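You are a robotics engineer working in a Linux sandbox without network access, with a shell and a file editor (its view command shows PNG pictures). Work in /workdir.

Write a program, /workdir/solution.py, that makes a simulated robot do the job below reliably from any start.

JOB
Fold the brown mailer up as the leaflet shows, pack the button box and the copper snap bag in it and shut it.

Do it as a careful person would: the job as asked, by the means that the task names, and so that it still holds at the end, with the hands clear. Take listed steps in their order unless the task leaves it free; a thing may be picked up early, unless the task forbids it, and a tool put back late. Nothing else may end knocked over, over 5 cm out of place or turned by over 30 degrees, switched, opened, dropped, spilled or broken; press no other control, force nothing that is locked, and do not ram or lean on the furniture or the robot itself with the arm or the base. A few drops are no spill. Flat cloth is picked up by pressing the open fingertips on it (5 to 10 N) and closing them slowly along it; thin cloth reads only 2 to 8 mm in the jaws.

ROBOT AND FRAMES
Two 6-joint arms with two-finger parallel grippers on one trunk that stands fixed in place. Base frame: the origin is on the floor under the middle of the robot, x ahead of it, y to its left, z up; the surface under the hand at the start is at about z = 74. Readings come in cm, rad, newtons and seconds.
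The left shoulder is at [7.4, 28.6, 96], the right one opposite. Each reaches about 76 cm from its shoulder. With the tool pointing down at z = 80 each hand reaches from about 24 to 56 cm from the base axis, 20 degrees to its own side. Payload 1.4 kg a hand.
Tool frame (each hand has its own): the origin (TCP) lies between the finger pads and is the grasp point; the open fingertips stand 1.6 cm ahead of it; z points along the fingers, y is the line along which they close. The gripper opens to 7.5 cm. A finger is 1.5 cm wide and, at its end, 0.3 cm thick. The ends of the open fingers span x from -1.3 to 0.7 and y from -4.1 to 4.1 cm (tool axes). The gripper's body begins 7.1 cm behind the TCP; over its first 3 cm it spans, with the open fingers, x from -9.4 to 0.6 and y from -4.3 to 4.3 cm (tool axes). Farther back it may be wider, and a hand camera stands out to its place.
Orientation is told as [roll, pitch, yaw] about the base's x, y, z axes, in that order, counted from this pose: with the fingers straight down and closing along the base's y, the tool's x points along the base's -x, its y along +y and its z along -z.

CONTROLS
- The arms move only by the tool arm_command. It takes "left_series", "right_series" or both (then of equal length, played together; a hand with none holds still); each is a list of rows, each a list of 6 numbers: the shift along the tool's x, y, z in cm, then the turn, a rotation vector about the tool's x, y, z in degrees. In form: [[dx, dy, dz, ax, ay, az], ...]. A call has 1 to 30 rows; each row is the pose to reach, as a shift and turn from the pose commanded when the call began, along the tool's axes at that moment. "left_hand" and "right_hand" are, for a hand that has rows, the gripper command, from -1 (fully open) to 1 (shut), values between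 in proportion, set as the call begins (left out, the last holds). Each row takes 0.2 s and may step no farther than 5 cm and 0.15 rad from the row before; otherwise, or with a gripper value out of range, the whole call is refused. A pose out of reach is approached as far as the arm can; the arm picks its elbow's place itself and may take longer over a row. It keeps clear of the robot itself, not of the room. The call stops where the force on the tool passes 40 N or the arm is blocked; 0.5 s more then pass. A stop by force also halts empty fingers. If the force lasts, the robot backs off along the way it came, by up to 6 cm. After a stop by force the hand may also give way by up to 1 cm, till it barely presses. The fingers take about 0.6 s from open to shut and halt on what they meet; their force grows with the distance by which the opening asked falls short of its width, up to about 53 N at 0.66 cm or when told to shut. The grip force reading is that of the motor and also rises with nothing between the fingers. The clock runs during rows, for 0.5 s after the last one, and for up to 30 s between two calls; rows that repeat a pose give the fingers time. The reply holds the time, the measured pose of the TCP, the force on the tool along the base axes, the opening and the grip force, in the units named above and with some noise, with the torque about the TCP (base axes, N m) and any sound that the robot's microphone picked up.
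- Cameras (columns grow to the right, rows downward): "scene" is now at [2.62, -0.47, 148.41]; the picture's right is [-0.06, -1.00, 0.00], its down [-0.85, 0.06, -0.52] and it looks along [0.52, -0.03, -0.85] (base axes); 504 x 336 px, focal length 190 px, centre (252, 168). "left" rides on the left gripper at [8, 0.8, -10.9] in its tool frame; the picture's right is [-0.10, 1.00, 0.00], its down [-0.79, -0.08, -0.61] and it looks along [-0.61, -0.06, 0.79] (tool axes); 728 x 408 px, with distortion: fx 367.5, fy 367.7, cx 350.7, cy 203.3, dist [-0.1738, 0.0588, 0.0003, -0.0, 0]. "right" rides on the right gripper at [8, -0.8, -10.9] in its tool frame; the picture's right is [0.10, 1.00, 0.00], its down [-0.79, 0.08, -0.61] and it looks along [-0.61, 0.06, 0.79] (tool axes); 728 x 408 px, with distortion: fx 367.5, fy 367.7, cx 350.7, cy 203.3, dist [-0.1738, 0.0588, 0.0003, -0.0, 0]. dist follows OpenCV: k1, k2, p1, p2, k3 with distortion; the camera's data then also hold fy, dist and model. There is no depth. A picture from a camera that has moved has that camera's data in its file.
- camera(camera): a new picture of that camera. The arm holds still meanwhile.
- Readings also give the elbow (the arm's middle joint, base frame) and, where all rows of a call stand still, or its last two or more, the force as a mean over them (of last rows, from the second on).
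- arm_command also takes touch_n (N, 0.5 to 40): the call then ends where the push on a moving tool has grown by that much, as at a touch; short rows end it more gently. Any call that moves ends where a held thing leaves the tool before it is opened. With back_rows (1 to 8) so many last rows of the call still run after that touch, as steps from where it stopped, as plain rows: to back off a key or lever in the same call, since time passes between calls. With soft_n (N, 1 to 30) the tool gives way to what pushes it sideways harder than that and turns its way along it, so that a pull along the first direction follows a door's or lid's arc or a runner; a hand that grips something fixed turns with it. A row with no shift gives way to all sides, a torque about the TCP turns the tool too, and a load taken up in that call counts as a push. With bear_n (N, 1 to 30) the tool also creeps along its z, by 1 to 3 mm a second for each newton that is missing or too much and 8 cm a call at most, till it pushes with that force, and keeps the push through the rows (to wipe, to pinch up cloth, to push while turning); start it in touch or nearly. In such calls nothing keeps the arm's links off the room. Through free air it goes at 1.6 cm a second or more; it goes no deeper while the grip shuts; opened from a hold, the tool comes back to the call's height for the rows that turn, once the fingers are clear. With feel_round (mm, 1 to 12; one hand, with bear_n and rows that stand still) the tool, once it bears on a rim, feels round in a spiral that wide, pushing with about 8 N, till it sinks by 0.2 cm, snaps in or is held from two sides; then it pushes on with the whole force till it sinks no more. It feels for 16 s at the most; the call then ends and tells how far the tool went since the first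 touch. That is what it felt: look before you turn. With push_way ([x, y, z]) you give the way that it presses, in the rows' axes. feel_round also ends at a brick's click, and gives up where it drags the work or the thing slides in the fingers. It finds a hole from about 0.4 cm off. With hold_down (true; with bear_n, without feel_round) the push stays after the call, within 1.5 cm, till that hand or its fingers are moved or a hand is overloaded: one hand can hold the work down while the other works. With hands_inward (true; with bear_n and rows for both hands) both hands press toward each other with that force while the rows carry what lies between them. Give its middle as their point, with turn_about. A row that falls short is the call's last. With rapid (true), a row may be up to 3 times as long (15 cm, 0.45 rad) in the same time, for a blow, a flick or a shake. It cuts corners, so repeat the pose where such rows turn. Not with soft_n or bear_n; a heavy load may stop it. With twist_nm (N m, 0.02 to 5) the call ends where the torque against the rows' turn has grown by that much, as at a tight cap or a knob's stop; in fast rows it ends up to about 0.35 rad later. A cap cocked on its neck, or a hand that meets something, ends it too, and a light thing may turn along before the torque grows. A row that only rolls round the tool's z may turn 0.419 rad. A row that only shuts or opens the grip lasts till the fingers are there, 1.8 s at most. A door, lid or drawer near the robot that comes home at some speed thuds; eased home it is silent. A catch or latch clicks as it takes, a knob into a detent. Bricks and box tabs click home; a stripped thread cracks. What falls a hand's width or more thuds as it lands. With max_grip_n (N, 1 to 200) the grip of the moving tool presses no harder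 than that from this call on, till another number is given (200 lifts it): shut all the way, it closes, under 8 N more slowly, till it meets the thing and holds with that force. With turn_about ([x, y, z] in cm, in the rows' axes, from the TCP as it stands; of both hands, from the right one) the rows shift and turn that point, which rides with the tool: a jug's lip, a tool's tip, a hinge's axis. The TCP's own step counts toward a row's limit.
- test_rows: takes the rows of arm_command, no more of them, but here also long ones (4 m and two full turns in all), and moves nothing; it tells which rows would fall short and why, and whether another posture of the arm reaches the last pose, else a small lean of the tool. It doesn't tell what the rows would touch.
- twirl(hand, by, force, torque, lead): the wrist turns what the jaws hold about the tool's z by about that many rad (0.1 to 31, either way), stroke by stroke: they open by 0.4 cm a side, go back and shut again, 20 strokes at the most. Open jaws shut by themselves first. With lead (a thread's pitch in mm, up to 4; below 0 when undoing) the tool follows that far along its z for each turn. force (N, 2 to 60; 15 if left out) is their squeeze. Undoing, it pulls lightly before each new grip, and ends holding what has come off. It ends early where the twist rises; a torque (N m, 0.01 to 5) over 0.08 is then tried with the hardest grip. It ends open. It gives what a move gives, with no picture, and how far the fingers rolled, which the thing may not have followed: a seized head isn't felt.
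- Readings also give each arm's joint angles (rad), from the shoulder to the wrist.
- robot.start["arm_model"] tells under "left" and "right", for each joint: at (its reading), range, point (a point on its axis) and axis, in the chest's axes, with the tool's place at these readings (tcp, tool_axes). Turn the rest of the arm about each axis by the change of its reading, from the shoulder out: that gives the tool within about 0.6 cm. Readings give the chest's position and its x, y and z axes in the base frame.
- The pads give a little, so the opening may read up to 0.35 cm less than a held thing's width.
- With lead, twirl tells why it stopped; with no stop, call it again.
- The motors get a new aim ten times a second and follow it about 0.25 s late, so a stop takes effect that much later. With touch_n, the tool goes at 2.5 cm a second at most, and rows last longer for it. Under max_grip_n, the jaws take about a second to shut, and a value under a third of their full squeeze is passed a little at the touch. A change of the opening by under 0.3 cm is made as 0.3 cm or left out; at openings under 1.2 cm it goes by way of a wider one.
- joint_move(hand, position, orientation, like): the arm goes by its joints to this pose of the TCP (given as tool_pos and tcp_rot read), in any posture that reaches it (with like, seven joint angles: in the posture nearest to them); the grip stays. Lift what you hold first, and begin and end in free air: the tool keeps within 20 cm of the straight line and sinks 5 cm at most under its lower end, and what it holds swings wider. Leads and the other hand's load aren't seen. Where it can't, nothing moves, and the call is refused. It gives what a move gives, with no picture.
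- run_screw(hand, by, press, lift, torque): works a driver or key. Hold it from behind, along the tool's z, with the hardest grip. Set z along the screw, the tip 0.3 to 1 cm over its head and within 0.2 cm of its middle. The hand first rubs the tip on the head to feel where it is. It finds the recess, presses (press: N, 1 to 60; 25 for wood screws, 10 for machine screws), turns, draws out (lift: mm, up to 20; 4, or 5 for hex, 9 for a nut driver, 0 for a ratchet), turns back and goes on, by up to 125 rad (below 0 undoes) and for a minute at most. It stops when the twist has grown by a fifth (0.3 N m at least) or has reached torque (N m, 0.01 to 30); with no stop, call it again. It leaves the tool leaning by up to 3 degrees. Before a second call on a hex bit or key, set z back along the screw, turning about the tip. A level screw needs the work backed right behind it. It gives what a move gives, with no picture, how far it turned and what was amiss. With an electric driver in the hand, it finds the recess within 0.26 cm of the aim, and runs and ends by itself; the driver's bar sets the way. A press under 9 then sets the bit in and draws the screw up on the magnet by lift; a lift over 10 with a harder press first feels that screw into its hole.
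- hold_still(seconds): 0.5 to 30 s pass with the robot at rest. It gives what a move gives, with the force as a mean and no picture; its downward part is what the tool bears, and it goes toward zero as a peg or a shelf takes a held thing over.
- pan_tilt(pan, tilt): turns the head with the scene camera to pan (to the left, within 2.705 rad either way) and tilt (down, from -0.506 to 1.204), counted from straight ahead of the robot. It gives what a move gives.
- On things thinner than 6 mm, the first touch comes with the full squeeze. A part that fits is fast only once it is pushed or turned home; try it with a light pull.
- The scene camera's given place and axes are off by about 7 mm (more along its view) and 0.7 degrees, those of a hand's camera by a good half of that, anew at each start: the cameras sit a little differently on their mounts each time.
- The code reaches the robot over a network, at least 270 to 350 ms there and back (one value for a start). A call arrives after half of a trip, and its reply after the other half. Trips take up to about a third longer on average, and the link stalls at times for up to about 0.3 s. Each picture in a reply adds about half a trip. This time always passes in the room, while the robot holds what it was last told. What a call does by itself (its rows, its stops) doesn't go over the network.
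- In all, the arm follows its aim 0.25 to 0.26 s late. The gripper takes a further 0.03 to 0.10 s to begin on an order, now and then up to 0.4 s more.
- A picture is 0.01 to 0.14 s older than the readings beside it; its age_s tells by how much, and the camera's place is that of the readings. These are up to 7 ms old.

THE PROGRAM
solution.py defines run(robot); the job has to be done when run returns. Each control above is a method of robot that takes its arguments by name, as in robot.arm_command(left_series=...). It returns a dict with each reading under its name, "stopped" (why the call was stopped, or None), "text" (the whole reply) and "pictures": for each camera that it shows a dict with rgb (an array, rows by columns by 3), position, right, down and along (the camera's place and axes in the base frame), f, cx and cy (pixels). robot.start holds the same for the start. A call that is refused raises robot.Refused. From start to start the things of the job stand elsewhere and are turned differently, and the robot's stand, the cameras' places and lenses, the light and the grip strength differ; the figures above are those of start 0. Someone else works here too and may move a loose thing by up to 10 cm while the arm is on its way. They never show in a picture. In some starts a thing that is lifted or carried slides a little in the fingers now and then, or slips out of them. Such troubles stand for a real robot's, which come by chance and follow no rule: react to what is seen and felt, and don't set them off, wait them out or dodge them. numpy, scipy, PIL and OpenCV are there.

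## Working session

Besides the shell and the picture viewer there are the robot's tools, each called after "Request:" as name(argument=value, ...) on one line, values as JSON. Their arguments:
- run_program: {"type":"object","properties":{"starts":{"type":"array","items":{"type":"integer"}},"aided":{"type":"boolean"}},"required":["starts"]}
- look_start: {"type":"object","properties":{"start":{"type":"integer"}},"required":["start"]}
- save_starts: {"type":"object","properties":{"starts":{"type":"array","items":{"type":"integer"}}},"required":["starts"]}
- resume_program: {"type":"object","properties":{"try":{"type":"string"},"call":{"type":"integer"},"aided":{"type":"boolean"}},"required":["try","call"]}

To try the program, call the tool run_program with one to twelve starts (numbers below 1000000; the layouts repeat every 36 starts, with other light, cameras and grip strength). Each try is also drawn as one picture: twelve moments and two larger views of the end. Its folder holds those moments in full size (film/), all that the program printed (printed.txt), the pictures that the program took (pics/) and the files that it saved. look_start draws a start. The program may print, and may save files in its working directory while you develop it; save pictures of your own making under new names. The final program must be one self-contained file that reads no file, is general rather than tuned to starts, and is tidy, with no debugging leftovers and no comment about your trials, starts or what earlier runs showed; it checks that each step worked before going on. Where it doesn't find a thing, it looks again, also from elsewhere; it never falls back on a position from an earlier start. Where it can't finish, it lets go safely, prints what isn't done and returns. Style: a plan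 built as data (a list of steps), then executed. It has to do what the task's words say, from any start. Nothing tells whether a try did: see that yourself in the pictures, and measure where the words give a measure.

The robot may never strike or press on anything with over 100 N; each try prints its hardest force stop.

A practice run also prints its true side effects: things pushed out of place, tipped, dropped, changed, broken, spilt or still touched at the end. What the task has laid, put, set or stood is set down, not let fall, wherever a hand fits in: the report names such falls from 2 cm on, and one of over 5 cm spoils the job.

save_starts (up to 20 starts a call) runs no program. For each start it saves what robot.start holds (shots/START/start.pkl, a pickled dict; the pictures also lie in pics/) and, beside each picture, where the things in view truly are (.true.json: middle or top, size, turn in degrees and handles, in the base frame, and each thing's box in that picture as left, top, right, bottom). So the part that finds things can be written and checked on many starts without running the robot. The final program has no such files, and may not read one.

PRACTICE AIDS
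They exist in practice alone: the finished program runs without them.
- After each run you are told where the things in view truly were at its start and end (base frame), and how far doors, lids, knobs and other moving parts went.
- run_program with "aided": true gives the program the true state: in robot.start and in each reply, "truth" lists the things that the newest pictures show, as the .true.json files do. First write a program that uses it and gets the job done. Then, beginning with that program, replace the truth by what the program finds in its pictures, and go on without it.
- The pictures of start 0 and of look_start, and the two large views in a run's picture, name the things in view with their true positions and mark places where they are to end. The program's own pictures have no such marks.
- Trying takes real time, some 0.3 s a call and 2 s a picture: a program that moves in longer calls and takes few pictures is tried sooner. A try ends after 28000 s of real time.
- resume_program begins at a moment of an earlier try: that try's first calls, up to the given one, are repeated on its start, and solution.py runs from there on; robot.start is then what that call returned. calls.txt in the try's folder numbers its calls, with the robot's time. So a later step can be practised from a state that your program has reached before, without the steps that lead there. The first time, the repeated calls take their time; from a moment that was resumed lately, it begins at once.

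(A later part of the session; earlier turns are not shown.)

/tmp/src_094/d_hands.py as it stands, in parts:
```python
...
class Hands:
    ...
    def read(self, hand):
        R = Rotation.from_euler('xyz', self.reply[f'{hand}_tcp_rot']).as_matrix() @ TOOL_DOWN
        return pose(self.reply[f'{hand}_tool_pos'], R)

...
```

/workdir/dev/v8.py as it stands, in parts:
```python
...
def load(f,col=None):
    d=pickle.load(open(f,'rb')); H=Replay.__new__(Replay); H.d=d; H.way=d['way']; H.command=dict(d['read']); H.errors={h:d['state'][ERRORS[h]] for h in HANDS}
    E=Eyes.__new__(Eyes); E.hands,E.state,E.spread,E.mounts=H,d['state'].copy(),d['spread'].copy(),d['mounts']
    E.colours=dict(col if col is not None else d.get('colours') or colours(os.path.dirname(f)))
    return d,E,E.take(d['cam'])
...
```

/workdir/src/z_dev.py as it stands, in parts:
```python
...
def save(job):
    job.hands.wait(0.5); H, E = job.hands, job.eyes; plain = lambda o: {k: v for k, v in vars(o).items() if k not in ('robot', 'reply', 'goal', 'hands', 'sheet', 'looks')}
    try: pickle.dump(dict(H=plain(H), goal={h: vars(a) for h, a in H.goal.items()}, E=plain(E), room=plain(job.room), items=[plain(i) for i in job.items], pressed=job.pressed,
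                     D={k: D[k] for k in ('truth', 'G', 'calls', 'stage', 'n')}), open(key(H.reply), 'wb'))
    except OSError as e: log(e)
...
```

```bash
cd /workdir; cat src/k_lid.py src/l_plan.py src/z_dev.py; cat mk.sh lg.sh dev/ed.py
```

```text
# --------------------------------------------------------------------------------- shutting the lid

RIDDEN = 10.5      # the fingers come lower than this unless a wing has caught on a wall


def pushing(hand, lean, pitch):
    """The tool's z and x for a hand that leans to its own side and points ahead, camera to the robot."""
    z = from_side(hand, lean)[0]
    return z * cosd(pitch) + Y * sind(pitch), z * sind(pitch) - Y * cosd(pitch)


def upwards(k):
    """Direction that leans from the vertical towards the front wall by k."""
    return np.array([0, -sind(k), cosd(k)])


def push_wing(job, hand):
    """Swing a wing so far over that it springs back to just inside the wall; farther if it fell short before."""
    s, angle = SIDE[hand], job.folds[f'{hand} wing']
    far = {'left': 172, 'right': 161}[hand] + (min(25, 1.7 * (95 - angle)) if angle > 60 else 0)

    def at(k, moment=0., radius=4.1, w=11.8):
        along, normal = np.array([s * cosd(k), -sind(k), 0]), np.array([-s * sind(k), -cosd(k), 0])
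        point = [s * WING_CREASE, 5.25, w] + radius * along - (0.3 + 0.6 * abs(cosd(k))) * normal
        return tip_aim(point, *pushing(hand, 72, np.interp(k, [0, 150], [8, 42])), 0, moment / radius * normal)

    job.to(hand, at(-20, 0, 8, 15), 0)
    job.do(hand, [at(-20, 0, 7), at(-20)], shift=2)
    job.do(hand, [at(k, 7) for k in np.linspace(0, far, 13)])
    job.hands.wait(5)
    job.do(hand, [at(k) for k in np.linspace(150, 80, 6)] + [at(40, 0, 8)], shift=2.5)


def holding_tuck(job, hand):
    crease, u = LID_HINGE + LID_DEPTH * UP, 4.3 * SIDE[hand] * X
    upright = about(crease, X, job.folds['tuck']) @ tip_aim(crease + u + 2.9 * UP, *from_side(hand, 60)).T
    grip = Aim(upright, np.r_[-3 * UP, cross(crease + u - upright[:3, 3], -3 * UP)])
    return holding(job, hand, about(LID_HINGE, X, job.folds['lid']) @ grip, grip)


def fold_wing(job, hand):
    """The other hand holds the lid or, if its own wing is already in the way, the tuck flap."""
    holder = OTHER[hand]
    with holding_tuck(job, holder) if job.folds[f'{holder} wing'] > 30 else holding_lid(job, holder, 5):
        push_wing(job, hand)


def fold_tuck(job):
    def at(k, moment=0., radius=4.3, u=3., higher=0.):
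        point = LID_HINGE + [u, 0, LID_DEPTH + higher] + radius * upwards(k)
        return tip_aim(point - (0.45 + 0.3 * abs(cosd(k))) * upwards(k + 90),
                       *pushing('right', 62, np.interp(k, [0, 130], [8, 44])), 0, moment / radius * upwards(k + 90))

    with holding_lid(job, 'left', 5):
        job.to('right', at(-10, u=12, higher=6), 0)
        job.do('right', [at(-10, higher=4), at(-10)], shift=2)
        for start in (10, 45):      # the first push only softens the crease
            job.do('right', [at(k, 13.5) for k in np.linspace(start, 103, 8)])
            job.hands.wait(5)
            job.do('right', [at(80, 6), at(60), at(35)], shift=2.5)
        job.do('right', [at(35, u=12, higher=3)], shift=2.5)


def shut_lid(job):
    """Ride the lid down with the fingers astride its end, the front one keeping the tuck flap bent."""
    hand, hinge = 'right', LID_HINGE + 2 * X

    def finger(point, lean, offset, force):
        z = -upwards(lean) * cosd(28) - X * sind(28)
        return tip_aim(point, z, X, offset * np.sign(frame(z, X)[1, 1]), force)

    def on_tuck(lid, tuck, lean, gap, force=(0, 0, 0), radius=3.7):
        point = hinge + LID_DEPTH * upwards(lid) + radius * upwards(lid + tuck) + 0.2 * upwards(lid + tuck - 90)
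        return finger(point, lean, -gap / 2, force)

    def on_top(lid, lean, force=0., off=0.2):
        point = hinge + (LID_DEPTH - 2.8) * upwards(lid) + off * upwards(lid - 90)
        return finger(point, lean, 1.95, force * upwards(lid + 90))

    def riding(lid):
        weight = 15.5 / (LID_DEPTH * sind(lid) + 3.6 * sind(lid + 112))
        return on_tuck(lid, 112, np.interp(lid, [8, 30, 70], [-3, 2, 34]), 3.9, (0, 0.3, -weight), 3.6)

    start = on_tuck(job.folds['lid'], max(job.folds['tuck'], 60), 10, 4.6)
    job.to(hand, pose([0, 0.5, 4]) @ Aim(start.T), 4.6)
    job.do(hand, [start], shift=2)
    job.do(hand, [on_tuck(6, tuck, np.interp(tuck, [60, 110], [10, 0]), 4.6,
                          np.interp(tuck, [60, 100], [0.55, 3.65]) * upwards(tuck + 96)) for tuck in range(70, 111, 10)])
    bending = 3.9 * upwards(210)
    job.do(hand, [on_tuck(8, 112, -3, 3.9, bending + (1.31 - bending @ upwards(98)) * upwards(98), 3.6)] * 2, 3.9)
    job.do(hand, [riding(lid) for lid in (15, 22, 30, 38, 46, 55, 62, 66, 70)])
    if job.height(hand) > RIDDEN:
        job.do(hand, [riding(lid) for lid in (55, 38, 22)] + [Aim(start.T), start.up(5)])
        raise Trouble('the lid caught on a wall')
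    job.do(hand, [on_top(72, 15, 2), on_top(74, 5, 2), on_top(80, 5, 3), on_top(85, 5, 3), on_top(90, 5, 8)])
    job.hands.wait(8)
    job.do(hand, [on_top(90, 5, 0, 6)], shift=2)


def press_lid(job):
    at = lambda w, force=0.: tip_on(np.array([0, -3, 6.4 + w]), *from_side('right', 20), -force * UP)
    job.to('right', at(5), 0)
    job.do('right', [at(0.5), at(0, 10)])
    job.hands.wait(4)
    job.pressed = job.height('right') < 6.9
    job.do('right', [at(0), at(5)])


# ----------------------------------------------------------------------------------------- the plan

LIFTED, UPRIGHT, EAR_IN, SIDE_BENT, WING_IN, TUCK_BENT = 13, 80, 70, 30, 89, 50
TRIES = 6

Step = namedtuple('Step', 'what act done changes')


def make_plan(job):
    """Stages of steps.  In a stage the first step not done is taken, until the last one is done."""
    def past(least, *names):
        return lambda: all(job.folds[name] > least for name in names)

    def either(*tests):
        return lambda: any(test() for test in tests)

    def placing(what, act, goal, shift, turn, *arguments):
        def done():
            leeway = max(1, job.tries[what] / 2.5)      # what does not get better has to do
            return job.lies_at(goal(job), shift * leeway, turn * leeway)
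        return step(what, act, done, {}, *arguments)

    def step(what, act, done, changes=None, *arguments):
        return Step(what, lambda: act(job, *arguments), done, changes)

    def for_item(what, act, done, item):
        return step(what.format(item.name), act, lambda: done(job, item), None, item)

    def facing(shift, turn):
        return placing('turn the box to face the robot', turn_box, lambda job: FACING, shift, turn, FACING)

    plan = [[*(for_item('move the {} out of the way', move_aside, lies_clear, item) for item in job.items),
             placing('lay the blank sideways', lay_sideways, sideways, 3.5, 12)],
            [placing('lay the blank sideways', lay_sideways, sideways, 4.5, 15),
             step('lift the tuck flap', lift_flap, either(past(LIFTED, 'tuck'), past(25, 'back')), {'tuck': 18}, 'tuck'),
             step('lift the front wall', lift_flap, past(LIFTED, 'front'), {'front': 18}, 'front'),
             step('fold the front and back walls up', raise_front_and_back, past(UPRIGHT, 'front', 'back'),
                  {'front': 88, 'back': 87, **{name: -10 for name in NAMES if 'ear' in name}})]]
    for hand in HANDS:
        ears = f'{hand} front ear', f'{hand} back ear'
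        plan.append([facing(2, 4), step(f'fold the {hand} ears in', fold_ears, past(EAR_IN, *ears), dict.fromkeys(ears, 84), hand)])
    for hand in HANDS[::-1]:
        wall = f'{hand} outer', f'{hand} top', f'{hand} inner'
        plan.append([facing(3, 6), step(f'fold the {hand} wall up', crease_side, past(SIDE_BENT, wall[0]), dict.fromkeys(wall[:2], 49), hand),
                     step(f'roll the {hand} wall in', roll_side, past(ROLLED, wall[0]), dict.fromkeys(wall, 90), hand)])
    for item in job.items:
        plan.append([facing(3, 6), for_item('lay the {} ready', move_aside, lies_ready, item),
                     for_item('pack the {}', pack, lambda job, item: item.packed, item)._replace(changes={})])
    lid = {'lid': 90, 'tuck': 89}
    plan.append([facing(4.5, 8),
                 step('fold the right wing', fold_wing, past(WING_IN, 'right wing'), {'right wing': 94}, 'right'),
                 step('fold the tuck flap', fold_tuck, either(past(TUCK_BENT, 'tuck'), past(30, 'left wing')), {'tuck': 55}),
                 step('fold the left wing', fold_wing, past(WING_IN, 'left wing'), {'left wing': 92}, 'left'),
                 step('shut the lid', shut_lid, past(75, 'lid'), lid)])
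    plan.append([step('press the lid home', press_lid, lambda: job.pressed and job.folds['lid'] > 85, lid)])
    return plan


def take_step(job, step):
    print(step.what)
    try:
        step.act()
    except Trouble as trouble:
        print(f'  {trouble}')
        job.let_go()
    if step.changes is not None:
        job.look(step.changes)


def run_stage(job, stage):
    job.tries.clear()
    while not stage[-1].done():
        step = next(step for step in stage if not step.done())
        job.tries[step.what] += 1
        if job.tries[step.what] > TRIES:
            raise Trouble(f'could not {step.what}')
        take_step(job, step)


def run(robot):
    job = Job(robot)
    plan = make_plan(job)
    try:
        job.survey()
        while plan:
            run_stage(job, plan[0])
            plan.pop(0)
    except Trouble as trouble:
        print(f'Stopped: {trouble}.  Not done: {"; ".join(stage[-1].what for stage in plan)}.')
        job.let_go()
    else:
        print('The mailer is folded, packed and shut.')


# ================================================================================== development hook
import pickle, time, os, traceback
USE_TRUTH = 'always'
D = dict(truth={}, G=np.eye(4), n=0, calls=0, old={}, stage=0, job=None, tag='survey')
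TN = {'front': 'front wall', 'back': 'back wall', 'lid': 'lid', 'tuck': 'tuck flap'}
for _h in HANDS:
    for _k, _v in {'outer': 'outer wall', 'top': 'wall top', 'inner': 'inner wall', 'back ear': 'back ear', 'front ear': 'front ear', 'wing': 'lid wing'}.items():
        TN[f'{_h} {_k}'] = f'{_h} {_v}'
SHORT = {k: ''.join(w[0].upper() if w in HANDS else w[:2] for w in k.split()) for k in TN}
f1 = lambda v: ','.join(f'{x:.1f}' for x in np.ravel(v))
def log(*a):
    with open('log.txt', 'a') as f: print(*a, file=f)
def true_state():
    T = D['truth']
    if 'brown mailer' not in T: return None, None
    t = T['brown mailer']
    return D['G'] @ on_table(*t['centre'][:2], t['yaw']), {k: T['brown mailer ' + v]['now'] for k, v in TN.items() if 'brown mailer ' + v in T}
def true_item(item):
    t = D['truth'].get(item.name)
    return t and D['G'] @ pose(t['centre'], rot(UP, t.get('yaw', 909) + 90 * ('bag' in item.name)))
_call = Hands.call
def call(self, control, **a):
    r = _call(self, control, **a); D['calls'] += 1; D['last'] = r; old = dict(self.command)
    for h in HANDS:
        if h + '_series' in a: self.command[h] = self.read(h) if r['stopped'] else self.command[h] @ twist(np.array(a[h + '_series'][-1]))
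    for t in r.get('truth') or []: D['truth'][t['name']] = t
    M, F = true_state()
    if control != 'camera':
        s = ''
        if M is not None:
            now = {SHORT[k]: round(v) for k, v in F.items()}; now['M'] = f1([*M[:2, 3], round(yaw_of(M))])
            for it in D['job'].items:
                T = true_item(it)
                if T is not None: now[it.name.split()[-1]] = f1([*T[:3, 3], round(yaw_of(T))])
            s = ' '.join(f'{k}={v}' for k, v in now.items() if v != D['old'].get(k, 0)); D['old'] = now
        tips = ' '.join(f"{h[0]}{len(a[h + '_series'])} {f1(apply(inverse(D['job'].M) @ self.true(h), [0, 0, 1.6]))} e{f1(D['job'].M[:3, :3].T @ (apply(self.true(h), [0, 0, 1.6]) - apply(self.goal[h].T, [0, 0, 1.6])))} g{self.gap(h):.1f} F{np.linalg.norm(self.reply[h + '_wrist_force']):.0f}" for h in HANDS if h + '_series' in a)
        log(D['calls'], f"{self.reply['t']:.0f}", tips or control, '|', s, (r.get('stopped') or '')[:60], *re.findall(r'row[\d, ]* \(row.*?short by [\d.]+ cm|click|thud', r['text']))
    self.command.update(old)
    return r
Hands.call = call
_take = Eyes.take
def take(self, camera):
    view = _take(self, camera); H = self.hands; D['n'] += 1
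    pickle.dump(dict(pic=D['last']['pictures'][camera], cam=camera, tag=D['tag'], way=dict(H.way), read={h: H.read(h) for h in HANDS}, gap={h: H.gap(h) for h in HANDS},
                     truth=dict(D['truth']), G=D['G'], state=self.state.copy(), spread=self.spread.copy(), colours=dict(self.colours), mounts=self.mounts, changes=D.get('changes'),
                     items={i.name: i.T for i in D['job'].items}), open(f"p{D['n']:03d}_{camera}.pkl", 'wb'))
    return view
Eyes.take = take
_track = getattr(Eyes, 'track', None)
def track(self, views, changes):
    M, F = true_state()
    ok = USE_TRUTH == 'always' or _track(self, views, changes)
    D['seen'] = f'est {f1([self.state[FOLD[k]] for k in changes])} M {f1(self.state[STAND])}' if ok else 'LOST'
    if not ok: log('   lost')
    if M is None: return ok
    est = dict(zip(NAMES[1:], self.state[FOLDS])); off = inverse(M) @ on_table(*self.state[STAND])
    wrong = {SHORT[k]: round(est[k] - v) for k, v in F.items() if abs(est[k] - v) > 4}
    D['seen'] = f"off {f1([*off[:2, 3], yaw_of(off)])} {wrong or ''}"
    if USE_TRUTH == 'always':
        D['seen'] = f"moved {f1(-np.array([*off[:2, 3], yaw_of(off)]))}"
        self.state[STAND] = *M[:2, 3], yaw_of(M); self.state[FOLDS] = [F.get(k, est[k]) for k in NAMES[1:]]
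    return ok
Eyes.track = track
_route = Job.route
def route(self, hand, *a):
    path = _route(self, hand, *a)
    if self.slack < -0.5: log('   route', hand, f'{self.slack:.1f}', len(path))
    return path
Job.route = route
_look = Job.try_look
def look(self, changes):
    D['changes'] = changes; ok = _look(self, changes); D['changes'] = None
    return ok
Job.try_look = look
_wait = Hands.wait
def wait(self, seconds):
    _wait(self, seconds)
    if seconds >= 4 and 'tuck' in D['tag']:
        for c in ('scene', 'right'): D['job'].eyes.take(c)
Hands.wait = wait
_seek = Item.seek
def seek(self, view, *a):
    T, score = _seek(self, view, *a); true = true_item(self)
    if T is not None: log('   seek', self.name, view.camera, f'{score:.2f}', f1(T[:2, 3]), round(yaw_of(T)), '' if true is None else f'off {f1((T - true)[:2, 3])} {wrap(yaw_of(T) - yaw_of(true)):.0f}')
    return T, score
Item.seek = seek
key = lambda r: f"/workdir/dev/states/{r['t']:.2f}_{f1(r['left_tool_pos'])}_{f1(r['right_tool_pos'])}.pkl"
def save(job):
    job.hands.wait(0.5); H, E = job.hands, job.eyes; plain = lambda o: {k: v for k, v in vars(o).items() if k not in ('robot', 'reply', 'goal', 'hands', 'sheet', 'looks')}
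    try: pickle.dump(dict(H=plain(H), goal={h: vars(a) for h, a in H.goal.items()}, E=plain(E), room=plain(job.room), items=[plain(i) for i in job.items], pressed=job.pressed,
                     D={k: D[k] for k in ('truth', 'G', 'calls', 'stage', 'n')}), open(key(H.reply), 'wb'))
    except OSError as e: log(e)
_init = Job.__init__
def init(self, robot):
    D['job'] = self
    if robot.start['t'] > 0: robot.start['pictures'] = {h: dict(position=[0, 0, 0], along=[0, 0, 1], right=[1, 0, 0]) for h in HANDS}
    _init(self, robot)
Job.__init__ = init
_survey = Job.survey
def survey(job):
    start = job.hands.robot.start
    if start['t'] > 0:
        S = pickle.load(open(max(__import__('glob').glob(f"/workdir/dev/states/{start['t']:.2f}_*"), key=os.path.getmtime), 'rb')); vars(job.hands).update(S['H']); vars(job.eyes).update(S['E']); D.update(S['D']); D['skip'] = D['stage']; D['stage'] = 0
        job.hands.goal = {h: Aim(**a) for h, a in S['goal'].items()}; job.pressed = S['pressed']
        job.room = Room.__new__(Room); vars(job.room).update(S['room']); job.room.sheet = Sheet([50, 0], np.array([35, 75]), 1)
        for i, s in zip(job.items, S['items']): vars(i).update(s)
        return
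    _survey(job); M, F = true_state()
    if M is not None: D['G'] = job.M @ inverse(M)
    save(job); print(f"[{D['calls']}] edge {job.room.edge:.0f} far {job.room.far:.0f} M {f1(job.eyes.state[STAND])} G {f1([*(job.M - M)[:2, 3], yaw_of(D['G'])]) if M is not None else ''}")
Job.survey = survey
_run_stage = run_stage
def run_stage(job, stage):
    if D['stage'] >= STOP_STAGE: raise SystemExit
    if D['stage'] >= D.get('skip', 0): _run_stage(job, stage)
    D['stage'] += 1
_take_step = take_step
def take_step(job, step):
    log('#', step.what); D['tag'] = step.what; D['seen'] = ''; t0 = time.process_time()
    import io
    out = io.StringIO()
    try:
        with contextlib.redirect_stdout(out): _take_step(job, step)
    finally:
        F = true_state()[1] or job.folds; trouble = ' '.join(out.getvalue().split('\n')[1:]).strip()
        line = f"{step.what.replace('the ', '')[:22]}: {' '.join(f'{F.get(k, -99):.0f}' for k in step.changes or {})} {D['seen']} {trouble}"
    save(job); line = f"[{D['calls']}] {line}"; log('>', line, f'cpu {time.process_time() - t0:.1f}'); D.setdefault('lines', []).append(line)
    with open('steps.txt', 'a') as f: print(line, file=f)
_run = run
def run(robot):
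    try: _run(robot)
    except SystemExit: pass
    except Exception: print(traceback.format_exc()[-500:])
    print('last:', *D.get('lines', [''])[-1:], f"t={D['job'].hands.reply['t']:.0f}")
STOP_STAGE = 99
#!/bin/sh
# mk.sh [lines to append]: development build
cd /workdir; cat src/[a-z]_*.py > solution.py; for l in "$@"; do echo "$l" >> solution.py; done; python3 -m pyflakes solution.py 2>/dev/null | grep -v redefinition | head; python3 -c "exec(open('solution.py').read())"
#!/bin/sh
awk -v a=$2 -v b=$3 '$1+0>=a && $1+0<=b' /workdir/runs/$1*/log.txt | grep -v "hold_still | *$" | cut -c1-${4:-150}; echo
def sub(p,*pairs):
    s=open('/workdir/src/'+p).read()
    for a,b in zip(pairs[::2],pairs[1::2]):
        assert s.count(a)==1,(p,a,s.count(a)); s=s.replace(a,b)
    open('/workdir/src/'+p,'w').write(s)
def between(p,a,b,new):
    s=open('/workdir/src/'+p).read(); i=s.index(a); j=s.index(b,i) if b else len(s)
    open('/workdir/src/'+p,'w').write(s[:i]+new+s[j:])
```

```bash
cd /workdir; for s in 52 58 73 74 76 77; do echo "== $s"; cut -c1-130 runs/099_start$s/steps.txt; grep -n "route\|lost\|force" runs/099_start$s/log.txt | cut -c1-200; done
```

```text
== 52
[28] move button box out of:   
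[39] move copper snap bag o:   
[48] lay blank sideways:  off 0.0,-0.0,-0.6  
[57] lay blank sideways:  off -0.0,-0.1,-0.4  
[69] lift tuck flap: 15 off -0.0,-0.0,-0.4  
[81] lift front wall: 9 off -0.0,-0.1,-0.4  
[93] lift front wall: 24 off -0.0,-0.1,-0.3  
[114] fold front and back wa: 88 87 -11 -13 -11 -13 off -0.1,-0.1,-0.2 {'Lfrea': 12} 
[127] turn box to face robot:  off -0.0,-0.1,-0.3 {'Lfrea': 8} 
[140] turn box to face robot:  off 0.2,-0.1,-0.1  
[163] fold left ears in: 84 82 off 0.2,-0.1,0.2  
[186] fold right ears in: 85 82 off 0.1,-0.1,-0.2  
[206] fold right wall up: 48 53 off 0.1,-0.2,-0.3 {'li': -9, 'Rto': 4} 
[229] roll right wall in: 90 93 87 off 0.1,-0.3,-0.6  
[249] fold left wall up: 49 53 off 0.0,-0.3,-0.4 {'Lbaea': -4} 
[272] roll left wall in: 90 94 86 off 0.1,-0.2,-0.3 {'Lto': -4} 
[283] lay button box ready:   
[301] pack button box:  off 0.1,-0.2,-0.3 {'Lto': -4} 
[319] pack copper snap bag:  off 0.0,-0.2,-0.3 {'Lto': -4} 
[337] fold right wing: 97 off 0.1,-0.1,-0.3 {'Lto': -4} 
[363] fold tuck flap: 63 off -0.0,-0.4,-0.3  
[381] fold left wing: 96 off 0.0,-0.3,0.3  
[396] shut lid: 91 88 off 0.0,-0.1,-0.1 {'tu': -11} 
[405] press lid home: 92 88 off 0.1,-0.3,0.2  
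== 58
[36] move copper snap bag o:   
[45] lay blank sideways:  off 0.1,0.0,0.6  
[54] lay blank sideways:  off 0.1,-0.0,0.0  
[66] lift tuck flap: 12 off 0.2,0.0,0.0  
[78] lift tuck flap: 28 off 0.2,0.0,-0.0  
[90] lift front wall: 10 off 0.2,0.0,-0.1  
[102] lift front wall: 21 off 0.2,0.1,-0.2  
[123] fold front and back wa: 88 87 -11 -13 -11 -13 off 0.2,0.1,0.3  
[136] turn box to face robot:  off 0.2,0.0,0.5  
[149] turn box to face robot:  off 0.0,-0.3,0.7  
[172] fold left ears in: 85 77 off 0.1,-0.3,0.1  
[195] fold right ears in: 85 86 off 0.1,-0.3,0.3  
[215] fold right wall up: 49 55 off 0.2,-0.4,0.6  
[238] roll right wall in: 90 85 94 off 0.1,-0.2,0.2 {'Rto': 4, 'Rin': -5} 
[258] fold left wall up: 47 52 off 0.1,-0.2,0.5 {'Lbaea': -6, 'Rto': 4, 'Rin': -5} 
[281] roll left wall in: 90 89 91 off 0.1,-0.2,0.1 {'Rto': 5, 'Rin': -5} 
[299] pack button box:  off 0.1,-0.2,0.0 {'Rto': 5, 'Rin': -5} 
[317] pack copper snap bag:  off 0.0,-0.2,0.1 {'Rto': 5, 'Rin': -5} 
[335] fold right wing: 97 off 0.1,-0.1,-0.2 {'Rto': 5, 'Rin': -5} 
[361] fold tuck flap: 65 off -0.0,-0.0,0.3 {'tu': -5, 'Rto': 5, 'Rin': -5} 
[379] fold left wing: 97 off 0.0,-0.1,0.9 {'Rto': 5, 'Rin': -5} 
[393] shut lid: 88 92 off 0.1,-0.0,0.6 {'li': 12, 'tu': -18, 'Rto': 5, 'Rin': -5} 
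[402] press lid home: 92 88 off 0.1,-0.0,0.4 {'tu': -16, 'Rto': 5, 'Rin': -5} 
== 73
[36] move button box out of:   
[47] move copper snap bag o:   
[57] lay blank sideways:  off -0.1,0.0,-0.1  
[66] lay blank sideways:  off -0.2,-0.1,-0.0  
[78] lift tuck flap: 13 off -0.1,-0.1,0.1  
[90] lift front wall: 12 off -0.2,-0.1,0.2  
[102] lift front wall: 22 off -0.2,-0.1,-0.7  
[123] fold front and back wa: 89 87 -11 -13 -11 -13 off -0.0,-0.0,-0.6  
[136] turn box to face robot:  off -0.0,0.0,0.0  
[149] turn box to face robot:  off 0.0,-0.2,-0.7  
[162] turn box to face robot:  off 0.0,-0.2,-0.7  
[185] fold left ears in: 84 81 off 0.1,-0.2,-0.6  
[208] fold right ears in: 85 81 off 0.0,-0.2,-0.1  
[228] fold right wall up: 48 50 off 0.1,-0.1,-0.4  
[251] roll right wall in: 90 89 90 off 0.1,-0.1,-0.5  
[271] fold left wall up: 49 52 off 0.1,-0.1,-0.6  
[294] roll left wall in: 90 94 86 off 0.0,-0.1,-0.4 {'Lto': -4} 
[312] pack button box:  off 0.1,-0.0,-0.5 {'Lto': -4} 
[330] pack copper snap bag:  off 0.0,-0.1,-0.4 {'Lto': -4} 
[348] fold right wing: 97 off 0.0,-0.0,-0.1 {'Lto': -4} 
[374] fold tuck flap: 64 off -0.0,-0.0,-0.7 {'tu': -5, 'Lto': -4} 
[392] fold left wing: 97 off 0.2,-0.2,-1.0 {'Lto': -4} 
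[407] shut lid: 87 92 off 0.0,-0.2,0.3 {'tu': -17} 
[416] press lid home: 92 88 off 0.0,-0.1,-0.6 {'tu': -10} 
== 74
[36] move button box out of:   
[46] lay blank sideways:  off 0.1,0.0,0.5  
[58] lift tuck flap: 16 off 0.2,-0.1,0.5  
[70] lift front wall: 13 off 0.1,0.0,0.6  
[82] lift front wall: 23 off 0.1,-0.1,0.5  
[103] fold front and back wa: 89 87 -11 -14 -11 -14 off 0.1,0.0,0.7  
[116] turn box to face robot:  off -0.1,-0.0,0.7  
[129] turn box to face robot:  off -0.1,-0.1,0.4  
[152] fold left ears in: 85 80 off 0.0,-0.0,0.6  
[175] fold right ears in: 85 81 off -0.0,-0.1,0.5  
[195] fold right wall up: 47 53 off -0.0,-0.1,0.2 {'Rbaea': -7} 
[218] roll right wall in: 90 92 88 off -0.1,-0.1,0.7  
[238] fold left wall up: 48 51 off -0.1,-0.1,0.2 {'Lbaea': -6} 
[261] roll left wall in: 90 90 90 off -0.0,0.0,0.1  
[279] pack button box:  off -0.0,0.0,0.1  
[297] pack copper snap bag:  off -0.0,0.0,0.1  
[315] fold right wing: 96 off -0.1,0.1,0.7  
[341] fold tuck flap: 64 off -0.1,-0.0,-0.1  
[359] fold left wing: 94 off 0.0,-0.1,0.3  
[373] shut lid: 91 88 off -0.0,0.1,0.8 {'tu': -12} 
[382] press lid home: 92 88 off -0.1,0.1,0.3 {'tu': -12} 
== 76
[36] move button box out of:   
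[45] lay blank sideways:  off -0.1,0.0,-0.7  
[57] lift tuck flap: 12 off -0.0,-0.0,-0.7  
[69] lift front wall: 12 off -0.0,0.0,-0.8  
[81] lift front wall: 23 off -0.1,-0.0,-0.8  
[102] fold front and back wa: 89 87 -11 -13 -11 -13 off -0.0,0.1,-0.0  
[115] turn box to face robot:  off 0.1,0.1,-0.6  
[128] turn box to face robot:  off 0.0,-0.3,-0.6  
[141] turn box to face robot:  off 0.0,-0.5,0.1  
[164] fold left ears in: 86 79 off -0.0,-0.3,-0.2  
[187] fold right ears in: 85 82 off 0.1,-0.1,-0.7  
[207] fold right wall up: 48 54 off 0.2,-0.2,-0.5  
[230] roll right wall in: 90 81 98 off 0.1,-0.2,-1.0 {'Rto': 8, 'Rin': -8} 
[250] fold left wall up: 48 48 off 0.0,-0.2,0.0 {'Lbaea': -11, 'Rto': 8, 'Rin': -8} 
[273] roll left wall in: 90 85 94 off 0.0,-0.1,-0.0 {'Lto': 4, 'Lin': -5, 'Rto': 8, 'Rin': -8} 
[291] pack button box:  off 0.1,-0.1,-0.0 {'Lto': 4, 'Lin': -5, 'Rto': 8, 'Rin': -8} 
[309] pack copper snap bag:  off 0.0,-0.1,-0.0 {'Lto': 4, 'Lin': -5, 'Rto': 8, 'Rin': -8} 
[327] fold right wing: 96 off -0.0,-0.0,-0.2 {'Lto': 4, 'Lin': -5, 'Rto': 8, 'Rin': -8} 
[353] fold tuck flap: 62 off 0.0,-0.2,-0.4 {'Lto': 4, 'Lin': -5, 'Rto': 8, 'Rin': -8} 
[371] fold left wing: 97 off 0.1,-0.1,-0.5 {'Lto': 4, 'Lin': -5, 'Rto': 8, 'Rin': -8} 
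[385] shut lid: 91 88 off 0.0,-0.2,-0.8 {'tu': -10, 'Lto': 4, 'Lin': -5, 'Rto': 8, 'Rin': -8} 
[395] press lid home: 92 88 off 0.1,-0.1,0.2 {'tu': -11, 'Lto': 5, 'Lin': -5, 'Rto': 8, 'Rin': -8} 
354:387 922 r5 0.6,-3.4,6.4 e0.6,-0.4,-0.2 g0.0 F2 | li=92 stopped in row 5 (right hand): the force on the tool passed 
== 77
[36] move button box out of:   
[47] move copper snap bag o:   
[56] lay blank sideways:  off -0.1,-0.1,0.5  
[68] lift tuck flap: 11 off 0.0,-0.1,0.4  
[80] lift tuck flap: 24 off 0.0,-0.1,0.5  
[92] lift front wall: 11 off -0.0,-0.1,0.5  
[104] lift front wall: 22 off -0.1,-0.2,-0.2  
[125] fold front and back wa: 89 87 -11 -14 -11 -14 off -0.1,-0.1,0.1  
[138] turn box to face robot:  off 0.0,-0.0,0.3  
[151] turn box to face robot:  off 0.0,-0.2,-0.4  
[174] fold left ears in: 85 79 off 0.0,-0.2,-0.1  
[197] fold right ears in: 85 80 off 0.0,-0.1,-0.1  
[217] fold right wall up: 49 49 off 0.1,-0.1,0.0  
[240] roll right wall in: 90 88 91 off 0.1,-0.3,0.4  
[260] fold left wall up: 48 50 off 0.0,-0.2,-0.3 {'Lto': 4, 'Lbaea': -5} 
[283] roll left wall in: 90 88 91 off 0.1,-0.2,-0.4  
[301] pack button box:  off 0.1,-0.2,-0.7  
[319] pack copper snap bag:  off 0.0,-0.2,-0.6  
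[337] fold right wing: 98 off 0.1,-0.1,0.2  
[363] fold tuck flap: 62 off 0.1,-0.2,0.3  
[381] fold left wing: 93 off 0.1,-0.1,0.0  
[395] shut lid: 83 96 off 0.2,-0.1,-0.5 {'li': 8, 'tu': -21, 'Rwi': 5} 
[404] press lid home: 92 88 off 0.1,-0.1,-0.1 {'tu': -13, 'Rwi': 5} 
```

```bash
cd /workdir; ls runs/099_start77 | head -30 | tr '\n' ' '; ls runs/099_start77/film; ls v | head -40 | tr '\n' ' '; ls start0 start0/pics; ls shots | tr '\n' ' '
```

```text
calls.txt film film.png log.txt p001_scene.pkl p002_left.pkl p003_right.pkl p004_left.pkl p005_right.pkl p006_left.pkl p007_right.pkl p008_left.pkl p009_right.pkl p010_left.pkl p011_right.pkl p012_scene.pkl p013_left.pkl p014_right.pkl p015_right.pkl p016_right.pkl p017_left.pkl p018_left.pkl p019_scene.pkl p020_left.pkl p021_right.pkl p022_scene.pkl p023_left.pkl p024_right.pkl p025_scene.pkl p026_left.pkl 00_0s.png
01_43s.png
02_119s.png
03_177s.png
04_243s.png
05_354s.png
06_508s.png
07_611s.png
08_709s.png
09_811s.png
10_922s.png
11_993s.png
a.png all0.png all1.png all2.png b.png start0:
pics

start0/pics:
000_left.json
000_left.png
000_right.json
000_right.png
000_scene.json
000_scene.png
0 1 10 11 12 13 14 15 16 17 18 19 2 20 21 22 23 24 25 26 27 28 29 3 30 31 32 33 34 35 4 5 6 7 8 9 
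```

View /workdir/runs/099_start77/film.png

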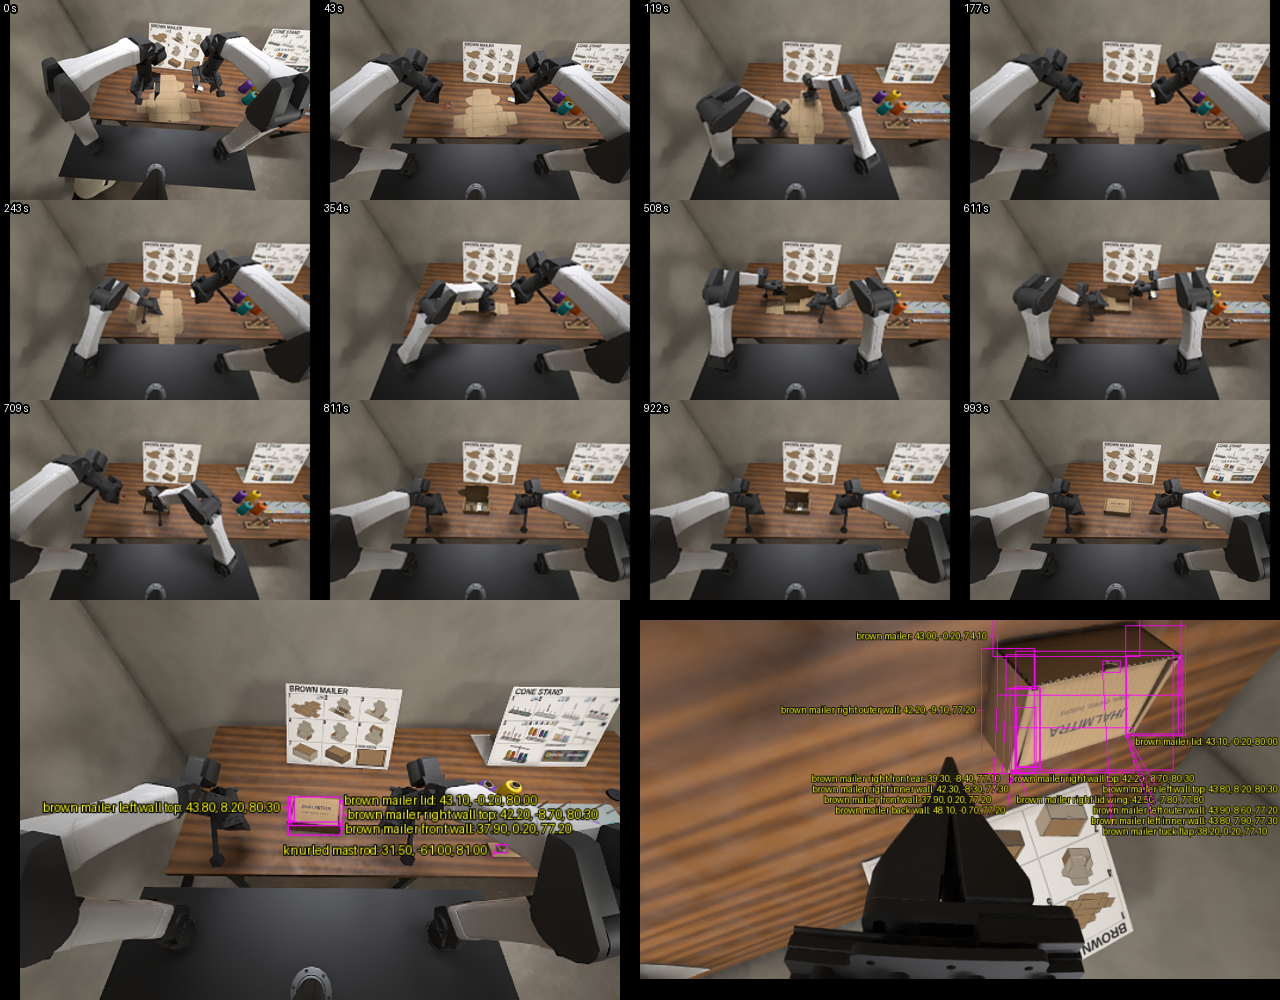

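View /workdir/start0/pics/000_scene.png

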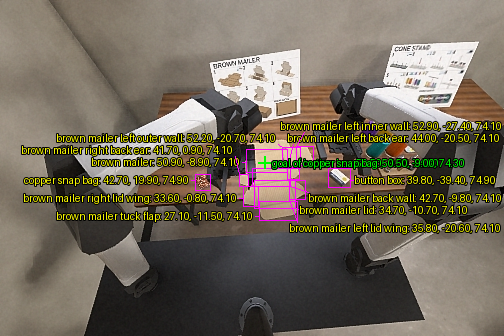

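```bash
cd /workdir; ls pics dev | tr '\n' ' '; cat dev/pk.py; python3 - <<'E'
import pickle,glob,numpy as np
from PIL import Image
best=[]
for f in glob.glob('runs/099_start7[347]/p0*_[lr]*.pkl'):
    p=pickle.load(open(f,'rb')); a=p['pic']['rgb'].astype(int)
    w=((a.min(2)>170)&(a.max(2)-a.min(2)<25)).mean()
    best.append((w,f))
best.sort(reverse=True); print(best[:8])
E
```

```text
dev: arm.py bot2.py bot3.py cal.pkl cam.py dry.py e1.py e10.py e11.py e12.py e13.py e14.py e15.py e16.py e17.py e18.py e2.py e3.py e4.py e5.py e6.py e7.py e8.py e9.py ed.py fit.py g1.py lay2.py lay3.py lib.py looks.py mk.sh model.py mont.py off.py pk.py pnp.pkl self.pkl shape.py show.sh st.py states steps.py t1.py t10.py t11.py t12.py t13.py t14.py t15.py t16.py t17.py t18.py t2.py t3.py t4.py t5.py t6.py t7.py t8.py t9.py tr.py u1.py u2.py u3.py u4.py u5.py u6.py v1.py v2.py v3.py v4.py v5.py v6.py v7.py v8.py v9.py w1.py w10.py w11.py w12.py w13.py w14.py w15.py w16.py w17.py w18.py w19.py w2.py w20.py w21.py w22.py w23.py w24.py w25.py w26.py w27.py w28.py w29.py w3.py w30.py w31.py w32.py w4.py w5.py w6.py w7.py w8.py w9.py x1.py x2.py x3.py x4.py x5.py x6.py zoom.py  pics: # pk.py run [from to] : montage of the pictures saved by the hook
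exec(open('/workdir/dev/off.py').read())
r=glob.glob('/workdir/runs/'+sys.argv[1]+'*')[0]; fs=sorted(glob.glob(r+'/p*.pkl')); fs=eval('fs['+sys.argv[2]+']') if len(sys.argv)>2 else fs
ims=[]
for f in fs:
    d=pickle.load(open(f,'rb')); im=d['pic']['rgb']
    im=cv2.resize(im[30:234,70:434],None,fx=2,fy=2,interpolation=cv2.INTER_CUBIC) if d['cam']=='scene' else im[::-1,::-1].copy()
    cv2.putText(im,os.path.basename(f)[:-4],(5,20),0,.7,(0,255,0),2); ims.append(im)
sheet(ims,3 if len(ims)>4 else 2,k=.7 if len(ims)>4 else 1)
[(np.float64(0.12668336565395388), 'runs/099_start73/p033_right.pkl'), (np.float64(0.12652512928248222), 'runs/099_start73/p014_right.pkl'), (np.float64(0.12576761473820297), 'runs/099_start73/p024_right.pkl'), (np.float64(0.12447142318465848), 'runs/099_start73/p073_right.pkl'), (np.float64(0.12444448933419522), 'runs/099_start73/p068_right.pkl'), (np.float64(0.12437378797672916), 'runs/099_start73/p027_right.pkl'), (np.float64(0.12432328700711054), 'runs/099_start73/p030_right.pkl'), (np.float64(0.1225355526826115), 'runs/099_start73/p021_right.pkl')]
```

```bash
cd /workdir; grep -il "leaflet" dev/*.py | head; ls runs | head -12 | tr '\n' ' '; ls runs/003*/pics runs/004*/pics 2>/dev/null | head -40 | tr '\n' ' '
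```

```text
003_start21 004_start21 005_start21 006_start21 007_start21 008_start21 009_start21 010_start21 011_start21 012_start21 013_start21 014_start21 runs/003_start21/pics: 000_left.json 000_left.png 000_right.json 000_right.png 000_scene.json 000_scene.png 004_left.json 004_left.png 006_left.json 006_left.png 008_left.json 008_left.png 012_left.json 012_left.png 014_scene.json 014_scene.png 016_right.json 016_right.png  runs/004_start21/pics: 000_left.json 000_left.png 000_right.json 000_right.png 000_scene.json 000_scene.png 005_right.json 005_right.png 007_right.json 007_right.png 009_right.json 009_right.png 012_right.json 012_right.png 015_left.json 015_left.png 
```

```bash
cd /workdir; python3 - <<'E'
import glob,numpy as np
from PIL import Image
best=[]
for f in glob.glob('runs/00[3-5]*/pics/*[tt].png'):
    a=np.array(Image.open(f).convert('RGB')).astype(int)
    w=((a.min(2)>150)&(a.max(2)-a.min(2)<25)).mean()
    best.append((round(w,2),f))
best.sort(reverse=True); print(best[:6])
ims=[Image.open(f).convert('RGB') for _,f in best[:4]]
W=Image.new('RGB',(1456,816))
for k,i in enumerate(ims): W.paste(i,(728*(k%2),408*(k//2)))
W.save('v/a.png')
E
```

```text
[(np.float64(0.18), 'runs/003_start21/pics/006_left.png'), (np.float64(0.17), 'runs/003_start21/pics/008_left.png'), (np.float64(0.14), 'runs/003_start21/pics/004_left.png'), (np.float64(0.12), 'runs/005_start21/pics/015_left.png'), (np.float64(0.12), 'runs/005_start21/pics/012_left.png'), (np.float64(0.12), 'runs/005_start21/pics/010_left.png')]
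```

View /workdir/v/a.png

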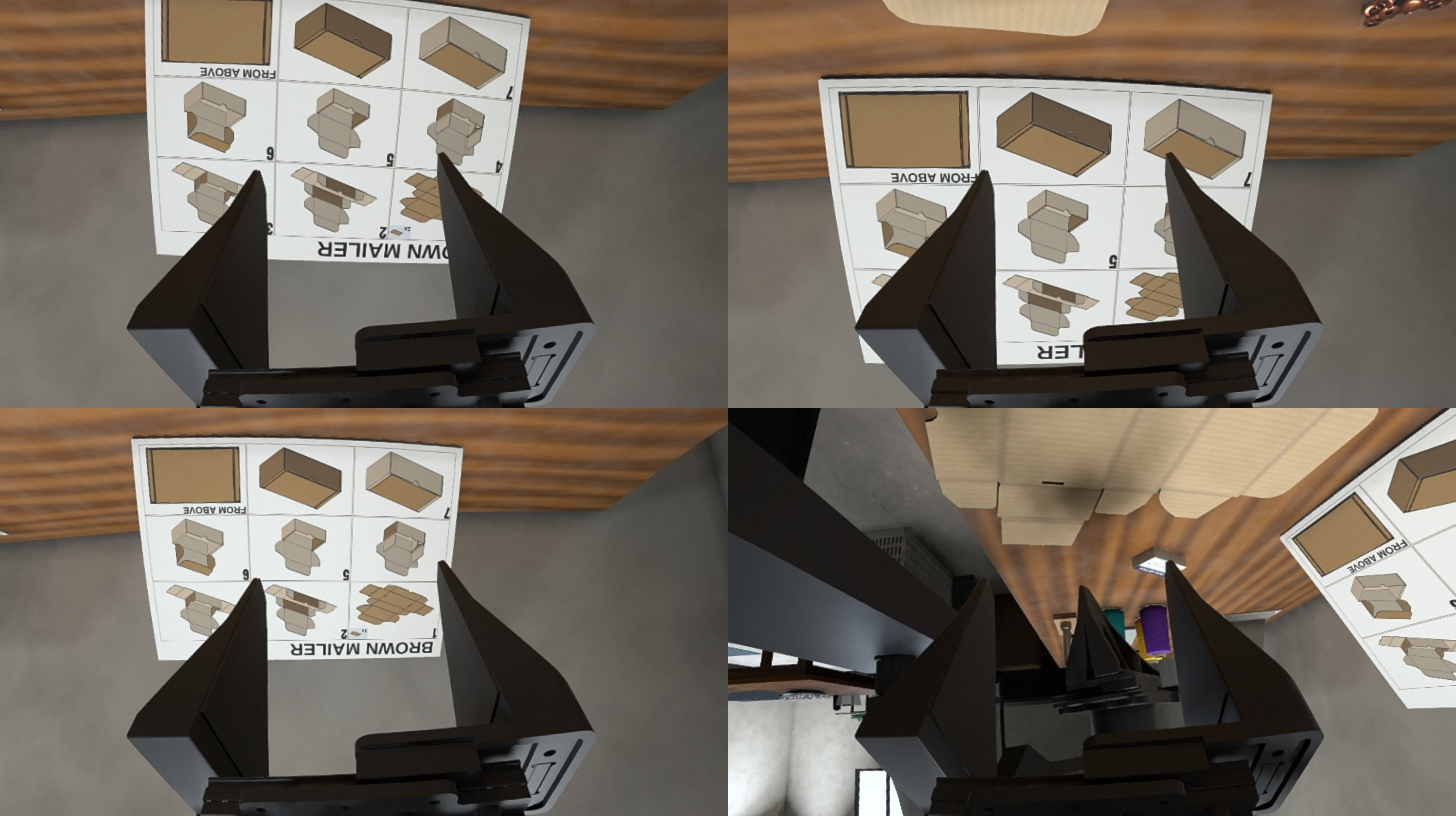

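```bash
cd /workdir; awk 'length>120{print FILENAME":"FNR": "length}' src/[a-y]_*.py; python3 -m pyflakes --version; cat src/[a-y]_*.py > /tmp/final.py; python3 - <<'E'
import ast
src=open('/tmp/final.py').read(); t=ast.parse(src)
names=[n.id for n in ast.walk(t) if isinstance(n,ast.Name) and isinstance(n.ctx,ast.Load)]+[n.attr for n in ast.walk(t) if isinstance(n,ast.Attribute) and isinstance(n.ctx,ast.Load)]
for n in ast.walk(t):
    if isinstance(n,(ast.FunctionDef,ast.ClassDef)) and n.name not in names: print('unused def',n.name)
    if isinstance(n,ast.Name) and isinstance(n.ctx,ast.Store) and n.id not in names: print('unused name',n.id,n.lineno)
    if isinstance(n,ast.Attribute) and isinstance(n.ctx,ast.Store) and n.attr not in names: print('unused attr',n.attr,n.lineno)
    if isinstance(n,ast.FunctionDef):
        used={m.id for m in ast.walk(n) if isinstance(m,ast.Name)}
        for a in n.args.args:
            if a.arg not in used: print('unused arg',n.name,a.arg)
E
```

```text
src/e_vision.py:118: 121
src/e_vision.py:252: 121
src/e_vision.py:340: 130
src/e_vision.py:353: 121
src/f_items.py:8: 123
src/f_items.py:52: 128
src/g_job.py:20: 126
src/h_place.py:88: 123
src/h_place.py:96: 124
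src/i_walls.py:34: 121
src/i_walls.py:66: 125
src/j_pack.py:13: 124
src/j_pack.py:116: 122
src/k_lid.py:90: 121
src/l_plan.py:37: 121
src/l_plan.py:43: 132
src/l_plan.py:46: 142
src/l_plan.py:54: 125
unused arg bag_looks y
unused arg overhead job
unused def run
unused def __init__
unused def __rmatmul__
unused def __init__
unused def __init__
unused def __init__
unused def __init__
unused def __init__
unused def __init__
unused name __array_ufunc__ 243
unused name _ 1488
unused name _ 221
unused name _ 421
unused name _ 583
unused attr slack 1026
unused name _ 1083
unused name _ 1228
unused name _ 1228
unused name _ 724
unused name _ 749
unused name _ 776
unused name _ 921
unused name _ 921
unused name _ 921
unused name _ 922
unused name _ 956
unused name _ 844
unused name _ 905
python3.13: No module named pyflakes
```

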